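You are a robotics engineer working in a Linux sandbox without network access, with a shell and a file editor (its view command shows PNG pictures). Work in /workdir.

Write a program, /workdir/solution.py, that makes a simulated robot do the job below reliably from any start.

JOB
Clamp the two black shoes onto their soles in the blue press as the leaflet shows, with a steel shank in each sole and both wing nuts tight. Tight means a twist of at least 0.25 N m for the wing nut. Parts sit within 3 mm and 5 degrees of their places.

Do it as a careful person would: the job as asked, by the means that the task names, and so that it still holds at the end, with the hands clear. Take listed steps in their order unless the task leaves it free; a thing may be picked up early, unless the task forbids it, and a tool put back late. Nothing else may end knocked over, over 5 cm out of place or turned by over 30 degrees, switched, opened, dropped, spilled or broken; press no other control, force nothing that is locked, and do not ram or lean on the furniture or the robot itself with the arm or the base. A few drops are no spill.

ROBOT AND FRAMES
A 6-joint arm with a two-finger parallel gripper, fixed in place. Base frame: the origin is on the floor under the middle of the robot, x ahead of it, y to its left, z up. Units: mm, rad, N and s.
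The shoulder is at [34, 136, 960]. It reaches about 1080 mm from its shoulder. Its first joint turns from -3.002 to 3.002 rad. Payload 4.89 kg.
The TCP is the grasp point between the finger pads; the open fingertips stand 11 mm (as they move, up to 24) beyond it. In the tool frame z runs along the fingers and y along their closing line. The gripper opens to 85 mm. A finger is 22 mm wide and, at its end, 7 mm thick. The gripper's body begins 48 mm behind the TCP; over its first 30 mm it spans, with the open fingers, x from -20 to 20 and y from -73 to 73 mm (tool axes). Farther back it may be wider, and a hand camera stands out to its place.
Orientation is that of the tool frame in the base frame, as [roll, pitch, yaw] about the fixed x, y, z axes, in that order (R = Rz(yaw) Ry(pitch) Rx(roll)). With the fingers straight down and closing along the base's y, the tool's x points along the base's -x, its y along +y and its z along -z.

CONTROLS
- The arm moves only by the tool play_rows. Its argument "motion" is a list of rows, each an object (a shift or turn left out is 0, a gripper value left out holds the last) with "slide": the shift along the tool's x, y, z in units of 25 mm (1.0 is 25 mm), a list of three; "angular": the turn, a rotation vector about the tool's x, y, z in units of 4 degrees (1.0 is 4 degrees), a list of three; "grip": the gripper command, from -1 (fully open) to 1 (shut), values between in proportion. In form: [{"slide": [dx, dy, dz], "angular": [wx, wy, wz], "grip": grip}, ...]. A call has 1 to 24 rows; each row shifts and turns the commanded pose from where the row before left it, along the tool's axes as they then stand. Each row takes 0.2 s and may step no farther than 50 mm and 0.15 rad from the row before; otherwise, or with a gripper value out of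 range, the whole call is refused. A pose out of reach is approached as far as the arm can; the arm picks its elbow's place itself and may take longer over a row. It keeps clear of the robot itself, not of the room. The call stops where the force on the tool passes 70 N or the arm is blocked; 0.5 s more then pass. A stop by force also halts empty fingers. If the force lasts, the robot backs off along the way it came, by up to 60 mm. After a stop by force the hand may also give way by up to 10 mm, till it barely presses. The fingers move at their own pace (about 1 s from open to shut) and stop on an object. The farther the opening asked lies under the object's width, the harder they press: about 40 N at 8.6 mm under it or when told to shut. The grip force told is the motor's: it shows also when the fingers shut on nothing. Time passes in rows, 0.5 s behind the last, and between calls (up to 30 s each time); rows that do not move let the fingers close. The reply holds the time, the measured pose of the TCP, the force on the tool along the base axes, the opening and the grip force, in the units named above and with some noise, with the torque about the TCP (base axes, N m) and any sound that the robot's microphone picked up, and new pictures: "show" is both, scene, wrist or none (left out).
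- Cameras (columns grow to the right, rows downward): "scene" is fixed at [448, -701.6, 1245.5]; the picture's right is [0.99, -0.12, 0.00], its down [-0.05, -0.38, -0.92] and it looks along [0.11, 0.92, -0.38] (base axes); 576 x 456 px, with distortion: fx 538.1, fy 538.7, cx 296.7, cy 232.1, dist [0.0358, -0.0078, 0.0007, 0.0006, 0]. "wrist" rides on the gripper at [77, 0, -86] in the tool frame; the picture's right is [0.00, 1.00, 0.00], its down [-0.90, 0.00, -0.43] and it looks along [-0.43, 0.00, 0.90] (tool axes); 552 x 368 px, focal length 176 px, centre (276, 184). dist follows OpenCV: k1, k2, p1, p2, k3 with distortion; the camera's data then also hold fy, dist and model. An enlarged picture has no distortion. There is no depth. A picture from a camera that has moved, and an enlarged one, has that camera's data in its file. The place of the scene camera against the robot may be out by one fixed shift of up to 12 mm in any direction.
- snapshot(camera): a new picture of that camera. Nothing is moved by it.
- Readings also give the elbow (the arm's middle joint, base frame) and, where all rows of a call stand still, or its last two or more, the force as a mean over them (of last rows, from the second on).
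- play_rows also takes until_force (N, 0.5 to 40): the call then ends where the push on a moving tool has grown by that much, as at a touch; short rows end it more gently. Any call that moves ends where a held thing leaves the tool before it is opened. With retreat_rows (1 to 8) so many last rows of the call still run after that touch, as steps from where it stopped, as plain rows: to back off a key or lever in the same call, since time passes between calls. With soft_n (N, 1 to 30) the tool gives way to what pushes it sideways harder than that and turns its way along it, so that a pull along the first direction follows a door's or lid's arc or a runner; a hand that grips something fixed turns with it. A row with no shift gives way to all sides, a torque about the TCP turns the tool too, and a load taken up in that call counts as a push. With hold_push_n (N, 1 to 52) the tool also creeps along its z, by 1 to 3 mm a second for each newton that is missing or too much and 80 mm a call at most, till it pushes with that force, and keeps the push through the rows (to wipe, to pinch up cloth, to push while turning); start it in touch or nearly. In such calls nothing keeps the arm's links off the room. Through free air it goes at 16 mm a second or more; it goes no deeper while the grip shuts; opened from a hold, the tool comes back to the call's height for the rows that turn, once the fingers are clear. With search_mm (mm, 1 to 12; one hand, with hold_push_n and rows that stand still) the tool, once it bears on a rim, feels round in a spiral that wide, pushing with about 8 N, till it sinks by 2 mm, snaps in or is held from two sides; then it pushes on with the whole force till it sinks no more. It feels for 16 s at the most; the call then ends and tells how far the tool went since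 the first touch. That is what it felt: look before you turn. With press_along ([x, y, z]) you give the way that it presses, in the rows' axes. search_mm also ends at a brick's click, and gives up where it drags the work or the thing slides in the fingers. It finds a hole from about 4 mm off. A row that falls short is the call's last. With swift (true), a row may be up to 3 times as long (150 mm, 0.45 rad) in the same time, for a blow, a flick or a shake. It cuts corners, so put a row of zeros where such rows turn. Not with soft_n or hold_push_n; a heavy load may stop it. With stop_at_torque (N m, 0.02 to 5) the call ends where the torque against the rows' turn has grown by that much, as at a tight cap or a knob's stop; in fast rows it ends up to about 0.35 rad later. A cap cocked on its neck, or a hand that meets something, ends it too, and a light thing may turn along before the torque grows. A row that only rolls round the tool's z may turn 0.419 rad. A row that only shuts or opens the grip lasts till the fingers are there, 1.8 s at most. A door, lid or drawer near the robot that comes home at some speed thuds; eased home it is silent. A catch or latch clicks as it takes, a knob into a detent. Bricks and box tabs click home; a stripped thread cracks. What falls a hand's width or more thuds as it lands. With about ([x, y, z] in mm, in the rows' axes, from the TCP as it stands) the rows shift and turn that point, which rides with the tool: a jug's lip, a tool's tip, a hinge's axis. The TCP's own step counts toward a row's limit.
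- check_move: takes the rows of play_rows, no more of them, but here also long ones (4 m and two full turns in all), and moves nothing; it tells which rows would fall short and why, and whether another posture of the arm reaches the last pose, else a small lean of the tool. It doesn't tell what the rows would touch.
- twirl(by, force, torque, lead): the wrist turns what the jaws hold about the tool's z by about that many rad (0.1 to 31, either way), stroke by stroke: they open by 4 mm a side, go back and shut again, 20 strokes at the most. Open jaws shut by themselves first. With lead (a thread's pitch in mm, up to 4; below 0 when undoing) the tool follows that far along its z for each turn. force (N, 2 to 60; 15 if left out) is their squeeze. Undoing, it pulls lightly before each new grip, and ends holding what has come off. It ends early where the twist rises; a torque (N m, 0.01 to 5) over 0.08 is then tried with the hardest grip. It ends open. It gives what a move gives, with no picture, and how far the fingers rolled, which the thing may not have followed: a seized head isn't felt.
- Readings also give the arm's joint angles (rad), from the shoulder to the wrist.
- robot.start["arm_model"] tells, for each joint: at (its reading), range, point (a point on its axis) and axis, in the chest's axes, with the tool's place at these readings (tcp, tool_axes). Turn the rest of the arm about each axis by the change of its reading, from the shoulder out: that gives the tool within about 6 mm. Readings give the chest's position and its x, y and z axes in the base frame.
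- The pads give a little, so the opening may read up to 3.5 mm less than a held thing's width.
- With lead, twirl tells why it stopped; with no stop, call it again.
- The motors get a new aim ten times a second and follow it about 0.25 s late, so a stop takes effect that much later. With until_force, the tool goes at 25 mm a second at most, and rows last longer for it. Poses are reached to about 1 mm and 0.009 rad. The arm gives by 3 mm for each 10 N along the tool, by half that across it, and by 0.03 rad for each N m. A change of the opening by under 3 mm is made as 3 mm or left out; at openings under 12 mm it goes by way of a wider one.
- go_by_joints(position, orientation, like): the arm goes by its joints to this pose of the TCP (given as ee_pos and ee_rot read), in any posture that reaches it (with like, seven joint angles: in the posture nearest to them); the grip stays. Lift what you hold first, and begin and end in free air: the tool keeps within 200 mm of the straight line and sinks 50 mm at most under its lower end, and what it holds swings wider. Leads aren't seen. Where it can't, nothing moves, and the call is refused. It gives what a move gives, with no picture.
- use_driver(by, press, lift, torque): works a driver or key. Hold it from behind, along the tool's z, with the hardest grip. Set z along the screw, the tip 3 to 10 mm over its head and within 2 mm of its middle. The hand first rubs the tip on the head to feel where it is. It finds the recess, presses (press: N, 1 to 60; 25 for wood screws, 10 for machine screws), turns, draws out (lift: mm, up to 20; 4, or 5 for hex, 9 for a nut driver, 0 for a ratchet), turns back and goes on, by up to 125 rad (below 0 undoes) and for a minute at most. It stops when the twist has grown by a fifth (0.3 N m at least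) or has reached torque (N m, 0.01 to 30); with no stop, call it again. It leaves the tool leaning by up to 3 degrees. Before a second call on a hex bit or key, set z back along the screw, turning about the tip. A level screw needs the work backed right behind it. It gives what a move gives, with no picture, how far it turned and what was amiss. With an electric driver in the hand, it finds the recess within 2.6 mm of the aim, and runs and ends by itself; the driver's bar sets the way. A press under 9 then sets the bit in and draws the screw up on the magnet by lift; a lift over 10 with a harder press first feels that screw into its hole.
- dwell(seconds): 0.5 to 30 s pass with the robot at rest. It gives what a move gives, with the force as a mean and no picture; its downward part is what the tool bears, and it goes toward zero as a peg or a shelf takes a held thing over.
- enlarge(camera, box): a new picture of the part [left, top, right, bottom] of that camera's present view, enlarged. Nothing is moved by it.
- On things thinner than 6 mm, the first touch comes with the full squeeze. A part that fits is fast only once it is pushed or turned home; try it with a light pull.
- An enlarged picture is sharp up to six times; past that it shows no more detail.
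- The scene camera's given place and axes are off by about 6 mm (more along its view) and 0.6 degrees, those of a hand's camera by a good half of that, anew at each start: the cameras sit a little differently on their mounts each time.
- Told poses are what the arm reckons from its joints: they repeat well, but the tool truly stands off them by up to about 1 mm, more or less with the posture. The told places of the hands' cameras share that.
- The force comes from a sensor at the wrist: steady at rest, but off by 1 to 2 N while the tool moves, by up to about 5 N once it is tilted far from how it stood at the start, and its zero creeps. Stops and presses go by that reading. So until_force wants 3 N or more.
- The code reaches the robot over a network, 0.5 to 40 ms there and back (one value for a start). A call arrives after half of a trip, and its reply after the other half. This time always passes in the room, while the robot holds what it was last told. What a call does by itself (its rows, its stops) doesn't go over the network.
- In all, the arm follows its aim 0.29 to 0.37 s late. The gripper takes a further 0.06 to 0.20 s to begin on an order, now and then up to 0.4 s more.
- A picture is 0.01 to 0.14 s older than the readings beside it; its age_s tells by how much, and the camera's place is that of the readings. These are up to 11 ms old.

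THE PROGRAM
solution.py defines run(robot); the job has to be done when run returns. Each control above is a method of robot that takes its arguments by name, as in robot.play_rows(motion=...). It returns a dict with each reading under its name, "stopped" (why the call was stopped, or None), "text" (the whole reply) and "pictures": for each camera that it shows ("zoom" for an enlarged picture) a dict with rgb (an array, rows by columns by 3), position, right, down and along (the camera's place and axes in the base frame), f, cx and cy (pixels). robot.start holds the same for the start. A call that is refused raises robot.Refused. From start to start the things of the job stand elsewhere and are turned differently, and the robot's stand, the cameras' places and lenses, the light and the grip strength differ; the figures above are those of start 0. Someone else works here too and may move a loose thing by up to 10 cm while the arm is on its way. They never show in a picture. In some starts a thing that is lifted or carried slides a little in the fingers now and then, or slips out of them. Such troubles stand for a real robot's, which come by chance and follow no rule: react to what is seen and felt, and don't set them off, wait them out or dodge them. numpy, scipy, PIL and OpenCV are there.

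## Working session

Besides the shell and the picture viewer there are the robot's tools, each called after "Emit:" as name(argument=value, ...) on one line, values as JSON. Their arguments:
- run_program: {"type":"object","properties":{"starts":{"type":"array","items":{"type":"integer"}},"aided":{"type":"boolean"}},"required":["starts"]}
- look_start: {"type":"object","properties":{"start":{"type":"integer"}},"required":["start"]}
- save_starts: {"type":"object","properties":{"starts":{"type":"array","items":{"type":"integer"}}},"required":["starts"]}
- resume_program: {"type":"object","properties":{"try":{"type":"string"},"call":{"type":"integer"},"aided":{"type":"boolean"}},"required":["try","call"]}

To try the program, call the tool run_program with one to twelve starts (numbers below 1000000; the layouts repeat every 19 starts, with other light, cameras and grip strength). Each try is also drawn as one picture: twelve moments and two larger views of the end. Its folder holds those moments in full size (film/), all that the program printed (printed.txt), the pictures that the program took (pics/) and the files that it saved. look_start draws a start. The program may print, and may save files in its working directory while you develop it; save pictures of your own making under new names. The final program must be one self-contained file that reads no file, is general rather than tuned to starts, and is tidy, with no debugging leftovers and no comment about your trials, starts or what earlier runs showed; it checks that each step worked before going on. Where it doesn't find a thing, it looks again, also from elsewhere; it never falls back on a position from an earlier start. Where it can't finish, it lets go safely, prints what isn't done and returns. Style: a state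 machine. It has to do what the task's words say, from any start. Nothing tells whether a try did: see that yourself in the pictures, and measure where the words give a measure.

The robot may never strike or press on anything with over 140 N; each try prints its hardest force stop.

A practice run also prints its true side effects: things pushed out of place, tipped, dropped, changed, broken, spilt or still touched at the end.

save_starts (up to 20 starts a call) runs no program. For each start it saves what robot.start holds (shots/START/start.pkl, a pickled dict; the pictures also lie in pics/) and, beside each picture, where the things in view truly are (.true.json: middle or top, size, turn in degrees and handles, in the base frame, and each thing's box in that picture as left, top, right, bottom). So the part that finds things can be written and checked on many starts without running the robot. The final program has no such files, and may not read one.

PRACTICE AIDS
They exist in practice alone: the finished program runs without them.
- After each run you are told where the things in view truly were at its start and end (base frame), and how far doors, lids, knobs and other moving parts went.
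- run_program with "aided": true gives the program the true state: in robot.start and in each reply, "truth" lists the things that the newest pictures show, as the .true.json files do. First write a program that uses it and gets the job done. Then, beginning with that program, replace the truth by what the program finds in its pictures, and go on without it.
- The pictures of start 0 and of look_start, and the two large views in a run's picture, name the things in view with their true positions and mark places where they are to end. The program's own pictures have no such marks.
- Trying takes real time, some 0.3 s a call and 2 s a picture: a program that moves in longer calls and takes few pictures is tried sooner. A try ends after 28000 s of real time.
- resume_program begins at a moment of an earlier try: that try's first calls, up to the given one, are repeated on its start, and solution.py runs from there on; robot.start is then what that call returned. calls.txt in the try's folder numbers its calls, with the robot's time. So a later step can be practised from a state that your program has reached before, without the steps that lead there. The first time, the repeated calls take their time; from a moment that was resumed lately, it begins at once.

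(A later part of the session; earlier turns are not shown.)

Emit:
run_program(starts=[244,247,228])

```text
start 244: the program ran to its end; ended at 698 s after 448 calls; force stops 0; side effects: none; picture: runs/038_start244/film.png
truly, at the start (base frame, mm): left gum cup sole middle [306.0, 581.0, 746.0], turned 45.0 degrees; left black shoe without sole middle [244.0, 678.0, 777.0], turned 44.0 degrees; press saddle middle [147.0, 751.0, 777.0], turned 53.0 degrees; steel shank middle [95.0, 560.0, 759.0], turned -45.0 degrees; press washer middle [155.0, 500.0, 759.0], turned -45.0 degrees; right gum cup sole middle [670.0, 217.0, 746.0], turned 45.0 degrees; right black shoe without sole middle [750.0, 139.0, 777.0], turned 44.0 degrees; press saddle middle [909.0, 128.0, 752.0], turned 31.0 degrees; steel shank middle [523.0, 110.0, 759.0], turned -45.0 degrees; press washer middle [583.0, 51.0, 759.0], turned -45.0 degrees; press beam middle [314.0, 474.0, 749.0], turned 45.0 degrees; wing nut middle [73.0, 512.0, 751.0], turned -57.0 degrees; wing nut middle [652.0, 137.0, 751.0], turned -135.0 degrees; leaflet middle [603.0, 514.0, 873.0], turned -45.0 degrees; left hardware board middle [142.0, 513.0, 752.0], turned -45.0 degrees
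truly, at the end (base frame, mm): left gum cup sole middle [306.0, 581.0, 746.0], turned 45.0 degrees; left black shoe without sole middle [244.0, 678.0, 777.0], turned 44.0 degrees; press saddle middle [147.0, 751.0, 777.0], turned 53.0 degrees; steel shank middle [95.0, 560.0, 759.0], turned -45.0 degrees; press washer middle [155.0, 500.0, 759.0], turned -45.0 degrees; right gum cup sole middle [670.0, 217.0, 746.0], turned 45.0 degrees; right black shoe without sole middle [750.0, 139.0, 777.0], turned 44.0 degrees; press saddle middle [909.0, 128.0, 752.0], turned 31.0 degrees; press washer middle [697.0, -42.0, 741.0], turned -41.0 degrees; press beam middle [314.0, 474.0, 749.0], turned 45.0 degrees; wing nut middle [73.0, 512.0, 751.0], turned -57.0 degrees; wing nut middle [652.0, 137.0, 751.0], turned -135.0 degrees; heel end flap of the upper middle [809.0, -95.0, 804.0], turned to -0.0 degrees (shut 110.0, open 0.0); right saddle rest middle [782.0, 60.0, 766.0], turned 45.0 degrees; far heel flap of the upper middle [863.0, -103.0, 806.0], turned to -0.0 degrees (shut 110.0, open 0.0); right hardware board middle [570.0, 64.0, 752.0], turned -45.0 degrees
truly, parts that move: heel end flap of the upper turns from 110 (shut) to 0 (open) degrees: -0 at the start, -0 to -0 on the way, -0 at the end; far heel flap of the upper turns from 110 (shut) to 0 (open) degrees: -0 at the start, -0 to -0 on the way, -0 at the end; near heel flap of the upper turns from 110 (shut) to 0 (open) degrees: -0 at the start, -0 to -0 on the way, -0 at the end
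8 the exp 4  1.1/6/24.6+ 1.4/5/25.4+ 1.4/6/25.0+ 1.4/2/25.0+ 1.4/2/24.6+ 1.6/2/25.0+

start 247: the program ran to its end; ended at 680 s after 439 calls; force stops 0; side effects: none; picture: runs/038_start247/film.png
truly, at the start (base frame, mm): left gum cup sole middle [341.0, 546.0, 746.0], turned 45.0 degrees; left black shoe without sole middle [306.0, 667.0, 777.0], turned 48.0 degrees; press saddle middle [204.0, 731.0, 752.0], turned -147.0 degrees; steel shank middle [130.0, 524.0, 759.0], turned -45.0 degrees; press washer middle [190.0, 465.0, 759.0], turned -45.0 degrees; right gum cup sole middle [709.0, 179.0, 746.0], turned 44.0 degrees; right black shoe without sole middle [786.0, 102.0, 777.0], turned 45.0 degrees; press saddle middle [786.0, -93.0, 756.0], turned 53.0 degrees; steel shank middle [585.0, 68.0, 759.0], turned -48.0 degrees; press washer middle [641.0, 5.0, 759.0], turned -48.0 degrees; press beam middle [335.0, 430.0, 749.0], turned 46.0 degrees; wing nut middle [66.0, 598.0, 751.0], turned -28.0 degrees; wing nut middle [699.0, 187.0, 757.0], turned 10.0 degrees; left hardware board middle [177.0, 478.0, 752.0], turned -45.0 degrees; left saddle rest middle [184.0, 658.0, 766.0], turned 45.0 degrees
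truly, at the end (base frame, mm): left gum cup sole middle [341.0, 546.0, 746.0], turned 45.0 degrees; left black shoe without sole middle [306.0, 667.0, 777.0], turned 48.0 degrees; press saddle middle [204.0, 731.0, 752.0], turned -147.0 degrees; right gum cup sole middle [709.0, 179.0, 746.0], turned 44.0 degrees; right black shoe without sole middle [786.0, 102.0, 777.0], turned 45.0 degrees; press saddle middle [789.0, -95.0, 756.0], turned 56.0 degrees; steel shank middle [585.0, 68.0, 759.0], turned -48.0 degrees; press washer middle [745.0, -93.0, 741.0], turned -30.0 degrees; press beam middle [335.0, 430.0, 749.0], turned 46.0 degrees; heel end flap of the upper middle [844.0, -130.0, 804.0], turned to -0.0 degrees (shut 110.0, open 0.0); right saddle rest middle [830.0, 14.0, 766.0], turned 49.0 degrees; near heel flap of the upper middle [853.0, -184.0, 806.0], turned to -0.0 degrees (shut 110.0, open 0.0); far heel flap of the upper middle [898.0, -138.0, 806.0], turned to -0.0 degrees (shut 110.0, open 0.0); right hardware board middle [629.0, 19.0, 752.0], turned -48.0 degrees; lined court shoe upper middle [930.0, -216.0, 773.0], turned -45.0 degrees; far waist flap of the upper middle [959.0, -190.0, 806.0], turned to -0.0 degrees (shut 110.0, open 0.0)
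truly, parts that move: heel end flap of the upper turns from 110 (shut) to 0 (open) degrees: -0 at the start, -0 to -0 on the way, -0 at the end; far heel flap of the upper turns from 110 (shut) to 0 (open) degrees: -0 at the start, -0 to -0 on the way, -0 at the end; near heel flap of the upper turns from 110 (shut) to 0 (open) degrees: -0 at the start, -0 to -0 on the way, -0 at the end; far waist flap of the upper turns from 110 (shut) to 0 (open) degrees: -0 at the start, -0 to -0 on the way, -0 at the end
8 the exp 2  1.6/10/24.4- 1.4/10/24.4+ 1.5/10/24.4- 1.6/10/26.3+

start 228: the program ran to its end; ended at 702 s after 447 calls; force stops 0; side effects: none; picture: runs/038_start228/film.png
truly, at the start (base frame, mm): left gum cup sole middle [341.0, 546.0, 746.0], turned 45.0 degrees; left black shoe without sole middle [306.0, 667.0, 777.0], turned 48.0 degrees; press saddle middle [204.0, 731.0, 752.0], turned -147.0 degrees; steel shank middle [130.0, 524.0, 759.0], turned -45.0 degrees; press washer middle [190.0, 465.0, 759.0], turned -45.0 degrees; right gum cup sole middle [709.0, 179.0, 746.0], turned 44.0 degrees; right black shoe without sole middle [786.0, 102.0, 777.0], turned 45.0 degrees; press saddle middle [786.0, -93.0, 756.0], turned 53.0 degrees; steel shank middle [585.0, 68.0, 759.0], turned -48.0 degrees; press washer middle [641.0, 5.0, 759.0], turned -48.0 degrees; press beam middle [335.0, 430.0, 749.0], turned 46.0 degrees; wing nut middle [66.0, 598.0, 751.0], turned -28.0 degrees; wing nut middle [699.0, 187.0, 757.0], turned 10.0 degrees; leaflet middle [638.0, 479.0, 873.0], turned -45.0 degrees; left hardware board middle [177.0, 478.0, 752.0], turned -45.0 degrees
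truly, at the end (base frame, mm): left gum cup sole middle [341.0, 546.0, 746.0], turned 45.0 degrees; left black shoe without sole middle [306.0, 667.0, 777.0], turned 48.0 degrees; press saddle middle [204.0, 731.0, 752.0], turned -147.0 degrees; steel shank middle [130.0, 524.0, 759.0], turned -45.0 degrees; press washer middle [190.0, 465.0, 759.0], turned -45.0 degrees; right gum cup sole middle [709.0, 179.0, 746.0], turned 44.0 degrees; right black shoe without sole middle [786.0, 102.0, 777.0], turned 45.0 degrees; press saddle middle [786.0, -93.0, 756.0], turned 53.0 degrees; press washer middle [747.0, -92.0, 741.0], turned -83.0 degrees; press beam middle [335.0, 430.0, 749.0], turned 46.0 degrees; wing nut middle [699.0, 187.0, 757.0], turned 10.0 degrees; heel end flap of the upper middle [844.0, -130.0, 804.0], turned to -0.0 degrees (shut 110.0, open 0.0); near heel flap of the upper middle [853.0, -184.0, 806.0], turned to -0.0 degrees (shut 110.0, open 0.0); right saddle rest middle [830.0, 14.0, 766.0], turned 49.0 degrees; far heel flap of the upper middle [898.0, -138.0, 806.0], turned to -0.0 degrees (shut 110.0, open 0.0); right hardware board middle [629.0, 19.0, 752.0], turned -48.0 degrees
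truly, parts that move: heel end flap of the upper turns from 110 (shut) to 0 (open) degrees: -0 at the start, -0 to -0 on the way, -0 at the end; far heel flap of the upper turns from 110 (shut) to 0 (open) degrees: -0 at the start, -0 to -0 on the way, -0 at the end; near heel flap of the upper turns from 110 (shut) to 0 (open) degrees: -0 at the start, -0 to -0 on the way, -0 at the end
8 the exp 2  1.3/10/24.4- 1.4/10/26.0+ 1.4/10/26.4+ 1.5/10/26.4+ 1.4/10/24.4+
```

```bash
cd /workdir; grep -h -E "PRINT the exp|RETRY|Error" runs/038_*/log.txt | cut -c10-120
```

```text
 the washer is not where it should be
 the washer is not where it should be
 the washer is not where it should be
 the washer is not where it should be
 the washer is not where it should be
 the exp 0  1.3/8/26.0+ 1.6/8/24.4- 1.3/2/26.0- 1.2/8/26.4+ 1.4/6/24.4- 1.4/7/24.4+
 the exp 1  1.5/12/25.2- 1.5/11/26.4+ 1.6/12/25.6+
 the exp 3  0.9/7/25.6+ 1.0/3/26.0+ 3.5/0/0.0- 2.9/8/0.0- 0.9/7/25.6+
 the exp 4  1.3/5/24.4+ 1.3/3/24.4+ 1.1/3/26.4+ 1.5/7/24.4+ 1.5/3/26.0+ 1.3/7/24.4+
 the exp 2  1.3/10/24.4- 1.4/10/26.0+ 1.4/10/26.4+ 1.5/10/26.4+ 1.4/10/24.4+
 the washer is not where it should be
 the washer is not where it should be
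 the washer is not where it should be
 the washer is not where it should be
 the washer is not where it should be
 the washer is not where it should be
 the exp 0  1.2/3/24.6+ 1.4/3/24.6+ 1.1/5/24.6+ 1.3/7/25.7- 1.2/5/25.4- 1.6/6/25.7-
 the exp 1  1.5/12/25.4+ 1.3/13/25.7- 1.3/11/25.4-
 the exp 2  1.5/10/24.6+ 1.2/10/26.5- 1.4/10/0.0- 1.5/10/25.7- 1.2/10/26.5-
 the exp 3  0.8/4/24.6+ 1.0/2/24.6+ 0.5/7/26.1- 0.7/7/25.4-
 the exp 4  1.1/6/24.6+ 1.4/5/25.4+ 1.4/6/25.0+ 1.4/2/25.0+ 1.4/2/24.6+ 1.6/2/25.0+
 the washer is not where it should be
 the washer is not where it should be
 the washer is not where it should be
 the washer is not where it should be
 the exp 0  1.2/6/26.3+ 1.3/7/25.9+ 1.4/6/24.4+ 1.3/4/25.5+ 3.4/6/0.0- 1.3/5/24.4+
 the exp 1  1.3/12/24.4- 1.4/12/25.5+ 1.3/11/24.4+ 1.4/11/25.9+ 1.5/11/25.5-
 the exp 3  3.1/11/0.0- 3.3/0/0.0- 1.0/3/26.3+ 0.7/3/25.9+ 3.0/4/0.0-
 the exp 4  1.4/3/24.8+ 1.6/6/24.4+ 1.2/3/26.3+ 1.5/3/24.4+ 1.4/6/24.4+ 1.8/6/24.4+
 the exp 2  1.6/10/24.4- 1.4/10/24.4+ 1.5/10/24.4- 1.6/10/26.3+
```

```bash
cd /workdir; wc -l src/*.py; cat src/a_base.py src/d_parts.py
```

```text
   115 src/a_base.py
   169 src/b_arm.py
   156 src/c_shapes.py
   192 src/d_parts.py
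   305 src/e_vision.py
   144 src/f_bench.py
   285 src/g_plan.py
   413 src/h_worker.py
   280 src/i_job.py
  2059 total
"""Clamps a pair of shoes onto their soles in the sole press.

Lengths are in mm and poses are 4 x 4 matrices. Once the press is found, all poses are
given in the bench frame: its origin lies on the bench top under the middle of the press,
x runs from the heels to the toes, y to the left and z up.
"""
import collections
import contextlib
import copy
import enum
import functools
import itertools

import cv2
import numpy as np
from scipy.spatial import ConvexHull
from scipy.spatial.transform import Rotation

EX, EY, EZ = np.eye(3)


class Retry(Exception):
    """A step did not work, and the state of the job has to be looked at again."""


class Dropped(Retry):
    """A thing has fallen, and may have moved others."""


# ---------------------------------------------------------------- poses

def shift(x=0.0, y=0.0, z=0.0):
    pose = np.eye(4)
    pose[:3, 3] = x, y, z
    return pose


def spin(rotvec):
    pose = np.eye(4)
    pose[:3, :3] = cv2.Rodrigues(np.array(rotvec, float))[0]
    return pose


def turn(axis, degrees):
    return spin(np.radians(degrees) * np.asarray(axis))


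def flat(x, y, z=0.0, yaw=0.0):
    return shift(x, y, z) @ turn(EZ, yaw)


def inv(pose):
    back = np.eye(4)
    back[:3, :3] = pose[:3, :3].T
    back[:3, 3] = -pose[:3, 3] @ pose[:3, :3]
    return back


def apply(pose, points):
    return np.asarray(points, float) @ pose[:3, :3].T + pose[:3, 3]


def rotvec_of(matrix):
    return Rotation.from_matrix(matrix[:3, :3]).as_rotvec()


def nudged(pose, delta):
    """The pose shifted by delta[:3] and turned about its own origin by delta[3:]."""
    moved = spin(delta[3:]) @ pose
    moved[:3, 3] = pose[:3, 3] + delta[:3]
    return moved


def difference(start, goal):
    """The delta for which nudged(start, delta) is the goal."""
    return np.r_[goal[:3, 3] - start[:3, 3], rotvec_of(goal[:3, :3] @ start[:3, :3].T)]


def apart(a, b):
    """Distance in mm and angle in degrees between two poses."""
    delta = difference(a, b)
    return np.linalg.norm(delta[:3]), np.degrees(np.linalg.norm(delta[3:]))


def yaw_of(pose):
    return np.degrees(np.arctan2(pose[1, 0], pose[0, 0]))


def tilt_of(pose):
    return np.degrees(np.arccos(np.clip(pose[2, 2], -1, 1)))


def heading_of(tool):
    """The yaw of a hand with its fingers down, as hand() takes it."""
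    return np.degrees(np.arctan2(-tool[0, 1], tool[1, 1]))


def wrap(degrees, period=360.0):
    return (degrees + period / 2) % period - period / 2


def unit(vectors):
    vectors = np.asarray(vectors, float)
    return vectors / np.maximum(np.linalg.norm(vectors, axis=-1, keepdims=True), 1e-9)


def pointing(start, end):
    """A pose at the start whose z points to the end."""
    return shift(*start) @ turn(unit(unit(end - start) + EZ), 180)


def hand(x, y, z, yaw=0.0, pitch=0.0, roll=0.0):
    """A tool pose with the fingers down. At yaw 0 they close along y and the camera is on
    the -x side; pitch leans the hand toward its camera, and roll toward its -y finger."""
    return flat(x, y, z, yaw) @ turn(EX, roll) @ turn(EY, 180 - pitch)


# ---------------------------------------------------------------- the things

BENCH_HEIGHT = 740.0
BENCH_FRONT, BENCH_BACK, BENCH_SIDE = -165.0, 335.0, 562.0
PLATE_TOP, PAD_TOP, COLLAR_TOP, BEAM_TOP, STUD_TOP = 16.0, 22.1, 119.4, 137.9, 154.0
STUD_X, STUD_Y, SOLE_Y = -19.8, 116.15, 50.0
SOLE_FLOOR, SOLE_RIM, SOLE_WAIST, GUIDE_HEIGHT = 6.0, 11.7, 59.6, 11.0
RECESS = np.array([-30.4, 3.4, 3.0])
LAST_HOLE = np.array([-72.0, 0.0, 75.0])
SADDLE_PIN_X, SADDLE_BAR_Z = -70.0, 15.2
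SADDLE_BAR, SADDLE_LEG = np.array([0, 0, 23.1]), np.array([75.75, 0, -2])
REST_TOP = 51.5
# A wing nut's hub is held best at this angle to its wings, and is this wide there.
HUB_FLAT, HUB_WIDTH, THREAD_PITCH = 22.5, 18.7, 1.5
WING_SPAN, WING_TIP_Z = 45.0, 18.2
UPRIGHT = turn(EX, 90)
# About the heights at which a fallen thing may come to lie.
LEVELS = (0, PAD_TOP - 2, 45, 70, 97, COLLAR_TOP, BEAM_TOP)

# Colours as log(red / green) and log(green / blue), against the footprints on the press.
GUM, BRASS, RED = (0.33, 0.55), (0.22, 0.8), (0.81, 0.01)
DARK_WOOD, PALE_WOOD, GREY, SLATE = (0.25, 0.34), (0.1, 0.23), (-0.012, -0.042), (-0.035, -0.09)

# The left sole and shoe; the right ones are their mirror images.
SOLE_OUTLINE = np.array([
    [113.2, 16.5], [108.0, 24.2], [92.0, 30.8], [75.9, 35.8], [56.0, 39.8], [39.0, 41.8],
    [25.1, 40.5], [9.0, 37.8], [-10.0, 33.2], [-30.0, 31.7], [-61.8, 29.1], [-81.1, 29.9],
    [-93.8, 27.7], [-102.1, 24.8], [-109.4, 18.7], [-112.7, 11.1], [-112.7, -11.2],
    [-109.4, -18.7], [-102.0, -24.8], [-93.9, -27.6], [-82.1, -29.8], [-66.0, -29.4],
    [-30.0, -25.6], [-17.0, -25.1], [-8.0, -26.7], [10.2, -33.6], [26.1, -39.3], [39.1, -42.7],
    [56.0, -42.9], [74.0, -41.5], [92.9, -37.7], [102.1, -35.0], [111.2, -29.2], [113.2, -24.7]])
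GUIDE_PINS = np.array([[-110.0, 22.5], [-110.0, -22.5], [102.5, 30.5], [105.5, -36.5]])
# The x and height of each cross-section, and how far its profile is the toe's rather than the heel's.
SHOE_SECTIONS = np.array([
    [-109.6, 27.4, 0], [-104, 51.1, 0], [-96, 72.4, -0.1], [-82, 75, 0], [-58, 75, -0.05], [-28, 75, 0],
    [-10, 69.9, 0.1], [10, 56.9, 0.35], [25, 47.9, 0.55], [39, 39.2, 1.1], [70, 30.5, 1.05],
    [92, 29.2, 1.1], [103, 24.7, 1.2], [109.7, 20.6, 1.05]])
# A share of the height, and the shares of the width there at the heel and at the toe.
SHOE_PROFILE = np.array([[0, 0.98, 0.99], [0.1, 1, 1], [0.35, 0.92, 0.97], [0.55, 0.8, 0.93], [0.75, 0.62, 0.77],
                         [0.9, 0.4, 0.6], [0.975, 0.255, 0.28], [1, 0, 0]])
SHOE_TOPLINE = np.array([
    [-105.6, -4.0, 37.6], [-101.5, -10.7, 47.9], [-94.4, -15.0, 53.2], [-80.4, -18.3, 51.9],
    [-56.1, -19.2, 44.2], [-22.0, -16.4, 41.0], [-11.4, -16.6, 42.5], [9.4, -22.0, 38.9],
    [23.4, -21.0, 41.6], [30.2, -15.1, 41.8], [32.1, -0.4, 41.6], [30.3, 15.2, 41.9],
    [23.2, 22.8, 41.3], [7.9, 26.6, 39.0], [-10.6, 23.9, 42.1], [-29.3, 23.5, 41.1],
    [-55.7, 19.9, 44.6], [-83.4, 17.7, 52.1], [-94.4, 15.0, 53.2], [-101.5, 10.7, 47.9],
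    [-105.6, 4.0, 37.6]])


def sided(outline, side):
    """The outline of a left thing for side 1, its mirror image for side -1."""
    mirrored = np.array(outline, float)[::side]
    mirrored[:, 1] *= side
    return mirrored


def press_shape():
    shape = Shape(4).box(-123.6, 123.6, -135.9, 135.9, 0, PLATE_TOP - 0.8)
    shape.box(-122, 122, -101.9, 101.9, PLATE_TOP, PAD_TOP - 0.4)
    for side in (1, -1):
        shape.ring(sided(SOLE_OUTLINE + [0, SOLE_Y], side), PAD_TOP, wall=0)
        for x, y in sided(GUIDE_PINS + [0, SOLE_Y], side):
            shape.fill(circle(4.3, x, y, 6), PAD_TOP - 2, PAD_TOP + GUIDE_HEIGHT)
        for x in (-108.4, 108.4):
            shape.ring(circle(5.2, x, side * 121, 12), PLATE_TOP + 1.5, wall=0)
        for radius, z0, z1 in ((8.7, PLATE_TOP, 26.2), (4.9, 26.2, STUD_TOP - 1), (10.5, 109.4, COLLAR_TOP)):
            shape.prism(circle(radius, STUD_X, side * STUD_Y, 16), z0, z1)
    return shape


def sole_shape(side):
    outline = inset(sided(SOLE_OUTLINE, side), -0.6) - [0.25, 0]
    shape = Shape(3, hiding=False).ring(outline, SOLE_RIM).ring(outline, 0, -EZ)
    shape.ring(inset(outline, 1.3), SOLE_RIM, wall=0)
    shape.spacing = 1.5
    shape.ring(sided(rectangle(-38.9, 38.9, -7.2, 7.2) + RECESS[:2], side), SOLE_FLOOR + 0.5, wall=0)
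    for half in (outline[outline[:, 0] < 0], outline[outline[:, 0] > -12]):
        shape.fill(half[ConvexHull(half).vertices], 0, SOLE_FLOOR)
    return shape.painted(np.c_[0.85 * outline, np.full(len(outline), SOLE_FLOOR)], GUM)


def shoe_shape(side):
    outline = inset(SOLE_OUTLINE, 3.3) - [0.25, 0]
    up, heel, toe = np.r_[SHOE_PROFILE, SHOE_PROFILE[-2::-1] * [1, -1, -1]].T
    arches = []
    for x, height, blend in SHOE_SECTIONS:
        left = np.interp(x, *outline[outline[:, 1] > 0][::-1].T)
        right = np.interp(x, *outline[outline[:, 1] < 0].T)
        across = (left + right + (left - right) * (heel + blend * (toe - heel))) / 2
        arches.append(sided(np.c_[x * np.where(up > 0, 1, 0.993), across, height * up], side))
    shape = Shape(4).loft(np.array(arches))
    shape.spacing = 2
    topline = sided(SHOE_TOPLINE, side)
    for a, b in zip(topline, np.roll(topline, -1, axis=0)):
        face = unit(np.cross(b - a, EZ)) + 2 * EZ
        shape.edge(a, b, face, face)
    for radius in (4, 5.2):
        shape.ring(circle(radius, *LAST_HOLE[:2]), LAST_HOLE[2], wall=0)
    return shape.painted(np.linspace([-90, 0, 50], [100, 0, 15], 20), GREY, PALE_WOOD)


def shank_shape():
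    corner = np.array([[38.3, 2.3], [37.1, 5.2], [34.2, 6.38]])
    half = np.r_[corner, (corner * [-1, 1])[::-1]]
    outline = np.r_[half, -half]
    shape = Shape(2).ring(outline, 2.2).ring(outline, 0, -EZ, wall=0).fill(outline, 0, 2.2)
    return shape.painted(np.linspace([-34, -3, 2], [34, 3, 2], 20), GREY)


def saddle_shape():
    shape = Shape(3).box(-83.8, 83.8, -11.9, 11.9, SADDLE_BAR_Z, 31)
    shape.prism(np.array([[67.7, -28], [83.8, -30.8], [83.8, SADDLE_BAR_Z], [67.7, SADDLE_BAR_Z]]),
                -11.9, 11.9, UPRIGHT)
    shape.prism(circle(3.5, SADDLE_PIN_X, 0, 8), -1, SADDLE_BAR_Z)
    skin = np.r_[np.linspace([-78, 0, 23], [76, 0, 23], 16), np.linspace([76, 0, 10], [76, 0, -22], 8)]
    return shape.painted(skin, DARK_WOOD)


def beam_shape():
    shape = Shape(3).box(-131.1, 131.1, -14, 14, -9, 9)
    for x, z in itertools.product((-STUD_Y, STUD_Y), (-9, 9)):
        shape.ring(circle(5.8, x), z, np.sign(z) * EZ, wall=0)
    return shape.painted(np.linspace([-105, -8, 0], [105, 8, 0], 20), RED)


def washer_shape():
    shape = Shape(1.5).prism(circle(14, corners=32), 0, 2).ring(circle(5.4), 2, wall=0)
    return shape.painted(np.c_[circle(10), np.full(24, 2)], GREY)


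def nut_shape():
    shape = Shape(1.5).prism(circle(10.47), 0, 11.2).ring(circle(5.25), 11.2, wall=0)
    shape.ring(circle(5.25), 0, -EZ, wall=0)
    wing = np.array([[9.8, 2.6], [18.8, 5.5], [22.6, 18.2], [21.7, 21.3], [12.8, 21.3], [9.7, 11.4]])
    for yaw in (0, 180):
        shape.prism(wing, -2.05, 2.05, turn(EZ, yaw) @ UPRIGHT)
    return shape.painted(np.c_[circle(7.8), np.full(24, 10)], BRASS)


def board_shape():
    shape = Shape(4).box(-110, 110, -28, 28, 0, 6)
    shape.prism(circle(3.9, 83.2, 0, 8), 6, 15).prism(circle(3.9, 18, 0, 8), 6, 24)
    return shape.painted(np.c_[circle(1) * [100, 24], np.full(24, 6)], SLATE)


def rest_shape():
    shape = Shape(4).box(-80, 92, -20, 20, 0, 5)
    shape.box(-52, -40, -16.3, 16.3, 5, REST_TOP).box(40, 52, -16.3, 16.3, 5, REST_TOP)
    return shape.painted(np.c_[circle(1) * [80, 16] + [6, 0], np.full(24, 5)], PALE_WOOD)


def room_shape():
    """The walls, the leaflet on its stand, and the fixture on the right of the work place."""
    shape = Shape(500).box(BENCH_BACK, 900, -2000, 900, -700, 1500).box(-2000, 900, BENCH_SIDE, 900, -700, 1500)
    shape.spacing = 15
    shape.prism(np.array([[131, 0], [325, 0], [262, 270], [250, 270]]), -213, 213, UPRIGHT)
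    return shape.box(-125, 110, -900, -563, 0, 10).box(-95, 110, -900, -580, 10, 105)


@functools.cache
def fingers_shape(opening):
    tip, inner = fingertip(opening), opening / 2
    knuckle = 62 + 12 * opening / FULL_OPENING
    shape = Shape(5)
    across = turn(EZ, 90) @ UPRIGHT
    for pose in (across, turn(EZ, 180) @ across):
        shape.prism(np.array([[0, 0], [0, -38], [14, -38], [13, -24], [7.3, 0]]) + [inner, tip], -11, 11, pose)
        shape.prism(np.array([[2, -38], [2, -52], [32, -58], [32, -47], [14, -35]]) + [inner, tip], -14, 14, pose)
        shape.prism(np.array([[inner + 2, tip - 39], [min(inner, 7), -85], [knuckle, -92], [knuckle, -58],
                              [inner + 31, tip - 47]]), -19.5, 19.5, pose)
    return shape.box(-20, 20, -14, 14, -75, -53).prism(circle(37.5, corners=12), -100, -70)


def palm_shape():
    shape = Shape(12).prism(circle(42, corners=12), -140, -70).prism(circle(45, corners=12), -320, -140)
    return shape.box(-64, -40, -25, 25, -140, -80).box(40, 102, -22, 22, -128, -88)


def finger_edges():
    """The outlines of the open finger pads as the hand's camera sees them, in the tool frame."""
    shape = Shape(1)
    for side in (1, -1):
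        for a, b in (([-10.4, 42.6, -12], [-10.4, 42.6, 8]), ([-8, 42.6, 10.65], [7, 42.6, 10.65]),
                     ([9, 44, 10.65], [9, 48.5, 10.65])):
            shape.edge(*sided([a, b], side), EZ, EZ)
    return shape.edges


PRESS, ROOM, PALM = press_shape(), room_shape(), palm_shape()
LINK = Shape(20).prism(circle(46, corners=12), -62, 110)
```

```bash
cd /workdir; cat src/g_plan.py
```

```text
# ---------------------------------------------------------------- planning

STAND_OFF = 70.0
# Grasps that cost this much serve only to bring a thing to where it can be taken better.
MAKESHIFT = 100.0
# Places along a left sole or shoe with nearly parallel sides: x, the middle's y, and the sides' yaw.
WAIST = ((-15, 3.7, 0.5), (-22, 3.4, 2.0), (-34, 2.8, 3.0), (-48, 1.4, 4.0), (-64, 0.1, 1.5), (-78, 0, 0))


class Grasp:
    """A tool pose in a thing's frame, at which the fingers end at the given tip.

    Beside a thin thing the fingers go deeper by dig, or until they touch what it lies on."""

    def __init__(self, cost, width, spare, tip, yaw=0.0, pitch=0.0, posture=np.eye(4), dig=0.0):
        self.cost, self.width, self.opening, self.dig = cost + abs(pitch) / 8, width, round(width + 2 * spare), dig
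        corner = shift(z=11 * abs(np.sin(np.radians(pitch))))
        self.pose = inv(posture) @ corner @ hand(*tip, yaw, pitch) @ shift(z=-fingertip(width))


@functools.cache
def grasps_for(kind):
    """The ways to take a thing of that kind, the best first."""
    side, ends, on_side, grasps = kind.side, (0, 180), (turn(EX, 90), turn(EX, -90)), []
    if kind.name == "sole":
        for (x, y, skew), yaw, pitch in itertools.product(WAIST[2:], ends, (0, 12, 24, -18)):
            grasps.append(Grasp(MAKESHIFT * (yaw > 0) - x / 4, SOLE_WAIST, 5.5, (x, side * y, 2.0), yaw + side * skew, pitch))
    elif kind.name == "shoe":
        for (x, y, skew), yaw, pitch in itertools.product(WAIST[:2], ends, (0, 14, 28, -14, -28)):
            cost = MAKESHIFT * (yaw > 0) + abs(x + 15) + max(pitch, 0)
            grasps.append(Grasp(cost, 53, 7, (x, side * min(y, 2.6), 13), yaw + side * skew, pitch))
        for posture, yaw, pitch in itertools.product(on_side, ends, (0, 14, -14)):
            tip = apply(posture, [-21, side * 2.6, LAST_HOLE[2] / 2]) - 14 * EZ
            grasps.append(Grasp(MAKESHIFT + 20, LAST_HOLE[2], 5, tip, yaw, pitch, posture))
    elif kind is SHANK:
        for x, yaw in itertools.product((-25, -29, -10), ends):
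            grasps.append(Grasp(abs(x + 25) / 10, 12.6, 6, (x, 0, 1), posture=turn(EZ, yaw), dig=2.7))
    elif kind is BEAM:
        for x, yaw, pitch in itertools.product((-5, -18, -30), ends, (0, 15)):
            grasps.append(Grasp(-x / 5, 28, 6, (x, 0, -6), 0, pitch, turn(EZ, yaw)))
            grasps.append(Grasp(-x / 5, 18, 6, (x, 0, -6), 0, pitch, turn(EZ, yaw) @ turn(EX, 90)))
    elif kind is WASHER:
        for posture in (turn(EZ, yaw) for yaw in range(0, 360, 15)):
            grasps.append(Grasp(0, 27, 6, (0, 0, 1), posture=posture, dig=6))
            grasps += [Grasp(MAKESHIFT + 15, 27, 4, (x, 0, 1), 0, pitch, posture, dig=3)
                       for x, pitch in ((8, 30), (7, 40), (-7, -40), (-6.3, -50))]
            grasps += [Grasp(MAKESHIFT, 27, 4, (0, 0, -4), posture=turn(EY, lean) @ posture) for lean in (-70, -35, 35, 70)]
    elif kind is NUT:
        for yaw, pitch, side in itertools.product(ends, (0, 14, -14, 26, -26), (1, -1)):
            grasps += [Grasp(MAKESHIFT * (pitch != 0) + 6 - spare, HUB_WIDTH, spare, (0, 0, 1), yaw + side * HUB_FLAT, pitch)
                       for spare in (6, 3)]
            grasps.append(Grasp(MAKESHIFT + 10, 4.2, 6, (12 * side, 0, 12), yaw, pitch))
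            grasps.append(Grasp(MAKESHIFT + 15, WING_SPAN, 4, (0, 0, 7), yaw + 90, pitch))
        for landing, yaw, pitch in itertools.product(kind.landings[1:], (90, -90), (0, 20, -20, 42, -42, -52)):
            low_corner = np.sign(yaw * pitch) * min(abs(pitch) / 5, 11 * np.cos(np.radians(pitch)))
            tip = apply(landing, WING_TIP_Z * EZ) * EY + [0, low_corner, 1.5]
            grasps.append(Grasp(MAKESHIFT + 20, WING_SPAN, 4, tip, yaw, pitch, landing, dig=1))
    elif kind is SADDLE:
        for x, yaw, pitch in itertools.product((14, 26, 2, 40, -15, 55, -45), ends, (0, 15, -15, 30, -30, 40, -40)):
            cost = ((x - 14) / 6) ** 2 + MAKESHIFT * (abs(x - 14) > 30)
            grasps.append(Grasp(cost, 23.8, 6, (x, 0, SADDLE_BAR_Z + 1), yaw, pitch))
            for posture in on_side:
                grasps.append(Grasp(cost, 15.8, 6, apply(posture, SADDLE_BAR + x * EX) - 7 * EZ, yaw, pitch, posture))
        for posture, yaw, pitch, down, deep in itertools.product(on_side, (90, -90), range(-28, 29, 7), (0, 6, 12), (7, 3)):
            tip = apply(posture, SADDLE_LEG - down * EZ) - deep * EZ
            grasps.append(Grasp(MAKESHIFT + 10 + down / 2 - deep, 16.1, 4.5, tip, yaw, pitch, posture))
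    return sorted(grasps, key=lambda grasp: grasp.cost)


def grasps_across(shape, pose):
    """Last-resort grasps from above, for a thing that has fallen into any odd posture."""
    long = shape.ball[1] > 30
    for x, yaw in itertools.product((0, 14, -14, 28, -28, 50, -50) if long else (0,), range(0, 360, 180 if long else 30)):
        posture = inv(flat(*apply(pose, shape.ball[0])[:2], 0, yaw_of(pose) + yaw)) @ pose
        points = apply(posture, shape.points)
        section = points[np.abs(points[:, 0] - x) < 11]
        if abs(x) < points[:, 0].max() - 5 and len(section) and np.ptp(section[:, 1]) < 77:
            low, high = section.min(axis=0), section.max(axis=0)
            for share, pitch in itertools.product((0.95, 0.7), (0, 22, -22)):
                tip = x, (low[1] + high[1]) / 2, high[2] - share * min(high[2] - low[2], 50)
                yield Grasp(2 * MAKESHIFT + abs(x) / 4 - 9 * share, high[1] - low[1], 4, tip, 0, pitch, posture)


class Thing:
    """A loose thing, with its pose or, while it is lost, the pose near which to look for it."""

    def __init__(self, kind):
        self.kind, self.shape, self.name = kind, kind.shape, kind.name
        self.pose = self.hint = None

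    def lose(self, hint):
        self.pose, self.hint = None, hint


class Target:
    """Poses that are equally good to put a thing in, and those that it then comes to rest in.

    From the height entry on, the thing has to go straight down, and at the height drop it is let go.
    The marks are its points that have to be right; a tight fit may have to be felt for. The hand
    may have to come with its heading in a range, or to open wider than the grasp needs. For a
    makeshift target, any grasp will do, and a rough fit."""

    def __init__(self, poses, entry=3.0, drop=0.0, marks=None, tight=False, headings=(-180, 180),
                 opening=0, outcomes=None, makeshift=False):
        self.poses, self.outcomes, self.entry, self.drop = poses, outcomes or poses, entry, drop
        self.marks, self.tight, self.headings, self.opening = marks, tight, headings, opening
        self.makeshift = makeshift

    def admits(self, tool):
        return tilt_of(tool) > 126 and self.headings[0] <= heading_of(tool) <= self.headings[1]

    def miss(self, thing):
        """The thing's pose as seen from the nearest of the target's poses."""
        return min((inv(pose) @ thing.pose for pose in self.poses), key=lambda miss: abs(yaw_of(miss)))


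Errand = collections.namedtuple("Errand", "thing grasp target goal outcome cost")


class Planner:
    """Knows where things are, and finds grasps and ways that keep clear of them."""

    def __init__(self, arm):
        self.arm = arm
        self.things = [Thing(kind) for kind in ON_BENCH]
        self.failures = collections.Counter()

    def obstacles(self, *but):
        return [(PRESS, np.eye(4)), (ROOM, np.eye(4)),
                *((thing.shape, thing.pose) for thing in self.things if thing.pose is not None and thing not in but)]

    def hand_cost(self, tool, grasp, obstacles, opening=0):
        """How awkward it is to bring the hand to this pose and work the fingers there."""
        lean = 180 - tilt_of(tool)
        shut, opened = fingers_shape(round(grasp.width)), fingers_shape(opening or grasp.opening)
        if lean > 54 or apply(tool, shut.points)[:, 2].min() < -2 or apply(tool, PALM.points)[:, 2].min() < 8:
            return np.inf
        dug = tool @ shift(z=grasp.dig)
        if grasp.dig and clearance([(shut, dug)], obstacles, 1) < 0.5 < clearance([(opened, dug)], obstacles, 4) - 2.5:
            return np.inf
        reach, backed = self.arm.reach(tool), self.arm.reach(tool @ shift(z=-STAND_OFF))
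        if reach is None or backed is None:
            return np.inf
        pinch = 3 - clearance([(shut, tool), (opened, tool)], obstacles, 3)
        room = min(6 - pinch, clearance(reach[1] + backed[1], obstacles, 18) / 3)
        for back in (4, 25, 50):
            if room > 1:
                room = clearance([(opened, tool @ shift(z=-back))], obstacles, room)
        if room <= 1:
            return np.inf
        grazing = 1 - clearance([(shut, shift(z=z) @ tool) for z in (14, 27, 40)], obstacles, 1)
        if grazing >= 3:
            return np.inf
        return (6 - room) ** 2 + grasp.dig * pinch ** 2 + 6 * grazing ** 2 + lean / 15 + abs(reach[0]) / 2

    def errand(self, thing, target, without=None, start=None):
        """The least awkward errand that brings the thing to the target, or None."""
        obstacles, least, best = self.obstacles(thing, without), np.inf, None
        start = thing.pose if start is None else start
        for grasp in itertools.chain(grasps_for(thing.kind), grasps_across(thing.shape, start)):
            if grasp.cost >= least or grasp.cost >= MAKESHIFT and not target.makeshift:
                break
            goals = [pair for pair in zip(target.poses, target.outcomes) if target.admits(pair[0] @ grasp.pose)]
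            if not goals:
                continue
            taking = grasp.cost + 8 * self.failures[grasp] + self.hand_cost(start @ grasp.pose, grasp, obstacles)
            for goal, outcome in goals:
                carrying = taking + apart(start, goal)[0] / 150
                if carrying < least:
                    tool = shift(z=target.drop) @ goal @ grasp.pose
                    cost = carrying + self.hand_cost(tool, grasp, obstacles, target.opening)
                    if cost < least:
                        least, best = cost, Errand(thing, grasp, target, goal, outcome, cost)
        return best

    def free_spots(self, thing, posture, obstacles):
        """Places on the bench top, near the thing and with room all round for it in that posture."""
        spots, distinct = [], []
        for x, y, yaw in itertools.product(range(-100, 121, 20), range(-500, 501, 20), range(0, 360, 90)):
            spot = flat(x, y, 0, yaw)
            if apply(spot @ posture, thing.shape.points)[:, 0].min() > BENCH_FRONT + 30:
                room = clearance([(thing.shape, spot @ posture)], obstacles, 30)
                if room > 6:
                    room = clearance([(thing.shape, shift(z=40) @ spot @ posture)], obstacles, room)
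                beyond_press = y * thing.pose[1, 3] < 0
                spots.append((room - apart(spot, thing.pose)[0] / 25 - 12 * beyond_press, room, spot))
        for _, room, spot in sorted(spots, key=lambda spot: -spot[0]):
            if room > 6 and len(distinct) < 40 and all(sum(apart(spot, other)) > 35 for other in distinct):
                distinct.append(spot)
        return distinct

    def parking(self, thing):
        """A target that takes the thing out of the way."""
        posture = thing.kind.resting(thing.pose)
        return Target([spot @ posture for spot in self.free_spots(thing, posture, self.obstacles())[:12]], makeshift=True)

    def stopover(self, thing, onward, aslant, posture):
        """An errand to a place on the bench top from which the thing can well be brought to the onward
        target, or None. The thing is let go aslant and comes to rest in the posture."""
        trips = []
        for spot in self.free_spots(thing, posture, self.obstacles(thing)):
            second = self.errand(thing, onward, start=spot @ posture)
            first = second and self.errand(thing, Target([spot @ aslant], outcomes=[spot @ posture], makeshift=True))
            if first:
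                trips.append((first.cost + 2 * second.cost + len(trips), first))
            if len(trips) == 5:
                break
        return min(trips, key=lambda trip: trip[0], default=(0, None))[1]

    def neighbours(self, thing, gap):
        """The loose things within the gap of this one, the nearest first."""
        gaps = [(clearance([(thing.shape, thing.pose)], [(other.shape, other.pose)], gap), other)
                for other in self.things if other is not thing and other.pose is not None and grasps_for(other.kind)]
        return [other for distance, other in sorted(gaps, key=lambda pair: pair[0]) if distance < gap]

    def loads_on(self, thing, pose):
        """The loose things that lifting this one from the pose would take along."""
        return [other for other in self.neighbours(thing, np.inf)
                if any(clearance([(thing.shape, shift(z=z) @ pose)], [(other.shape, other.pose)], 1) < -1.5
                       for z in range(6, 40, 4))]

    def way(self, goal, cargo, obstacles):
        """Poses that lead low and clear to the goal with the cargo, as shapes in the tool frame."""
        def room(pose, enough):
            return clearance([(PALM, pose), *((shape, pose @ at) for shape, at in cargo)], obstacles, enough)

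        start = self.arm.aim
        tall_things_about = any(thing.pose is None or thing.name == "shoe" and thing.pose[2, 3] < PLATE_TOP
                                for thing in self.things if thing.name in ("shoe", "saddle", "rest"))
        floor = 80 if tall_things_about or len(cargo) == 1 else 35
        reach, gaps = self.arm.reach(goal), [(end, room(end, 19)) for end in (start, goal)]
        if reach is None or gaps[1][1] < -3:
            raise Retry("the hand cannot stand where it should")
        winding = np.degrees(reach[0] - self.arm.angles[-1])
        inward = [shift(*np.clip(end[:2, 3], [-60, -400], [20, 400]) - end[:2, 3]) @ end for end in (start, goal)]
        middle = hand(*np.maximum((inward[0] + inward[1])[:3, 3] / 2, [-60, -400, 120]), heading_of(start) - winding / 2)
        routes = [[goal], [*inward, goal]] if abs(winding) < 150 else [[middle, goal]]
        routes.append([inward[0], middle, inward[1], goal])
        for margin, route in itertools.product((18, 8, 3), routes):
            poses, lifts = [start, *subdivide(start, route, 12, 0.1)], []
            for pose in poses:
                needed = min(margin, *(gap - 1 + sum(apart(pose, end)) / 6 for end, gap in gaps))
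                lowest = min(apply(pose @ at, shape.points)[:, 2].min() for shape, at in cargo)
                heights = np.arange(max(0, floor - lowest), 300, 8)
                lifts.append(next((z for z in heights if room(shift(z=z) @ pose, needed) >= needed), np.inf))
            if max(lifts) < np.inf:
                stations = arched(poses, lifts)
                if self.followable(stations, obstacles):
                    return corners_of(stations)
        raise Retry("no clear way")

    def followable(self, stations, obstacles):
        """Whether the arm can follow the stations, once it is away from where it stands."""
        last, away = self.arm.angles[-1], False
        for pose in stations[::-2][::-1]:
            reach = self.arm.reach(pose)
            if reach and abs(reach[0] - last) < 1.5 and clearance(reach[1][1:], obstacles, 1) >= 1:
                last, away = reach[0], True
            elif away or np.linalg.norm((pose - stations[0])[:2, 3]) > 50:
                return False
        return away

    def within_reach(self, pose):
        """The pose, drawn toward the robot as far as is needed to reach it."""
        inward = 15 * unit(inv(self.arm.frame)[:2, 3] - pose[:2, 3])
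        poses = (shift(*steps * inward) @ pose for steps in range(20))
        return next((nearer for nearer in poses if self.arm.reach(shift(z=15) @ nearer)), pose)


def arched(poses, lifts):
    """A way from the first pose to the last that rises and sinks once, and lifts each pose enough."""
    heights = np.array([pose[2, 3] for pose in poses])
    needed = heights + np.max([lifts, lifts[1:] + [0], [0] + lifts[:-1]], axis=0)
    index = np.arange(len(poses))
    ramps = np.max(needed - 14 * np.abs(index[:, None] - index), axis=1)
    arch = np.minimum(np.maximum.accumulate(ramps), np.maximum.accumulate(ramps[::-1])[::-1])
    return poses[:1] + [shift(z=z) @ pose for z, pose in zip(arch - heights, poses)] + poses[-1:]


def corners_of(poses):
    steps = np.array([difference(a, b) for a, b in zip(poses, poses[1:])])
    bends = np.abs(np.diff(steps, axis=0)).max(axis=1) > 0.005
    return [*itertools.compress(poses[1:], bends), poses[-1]]
```

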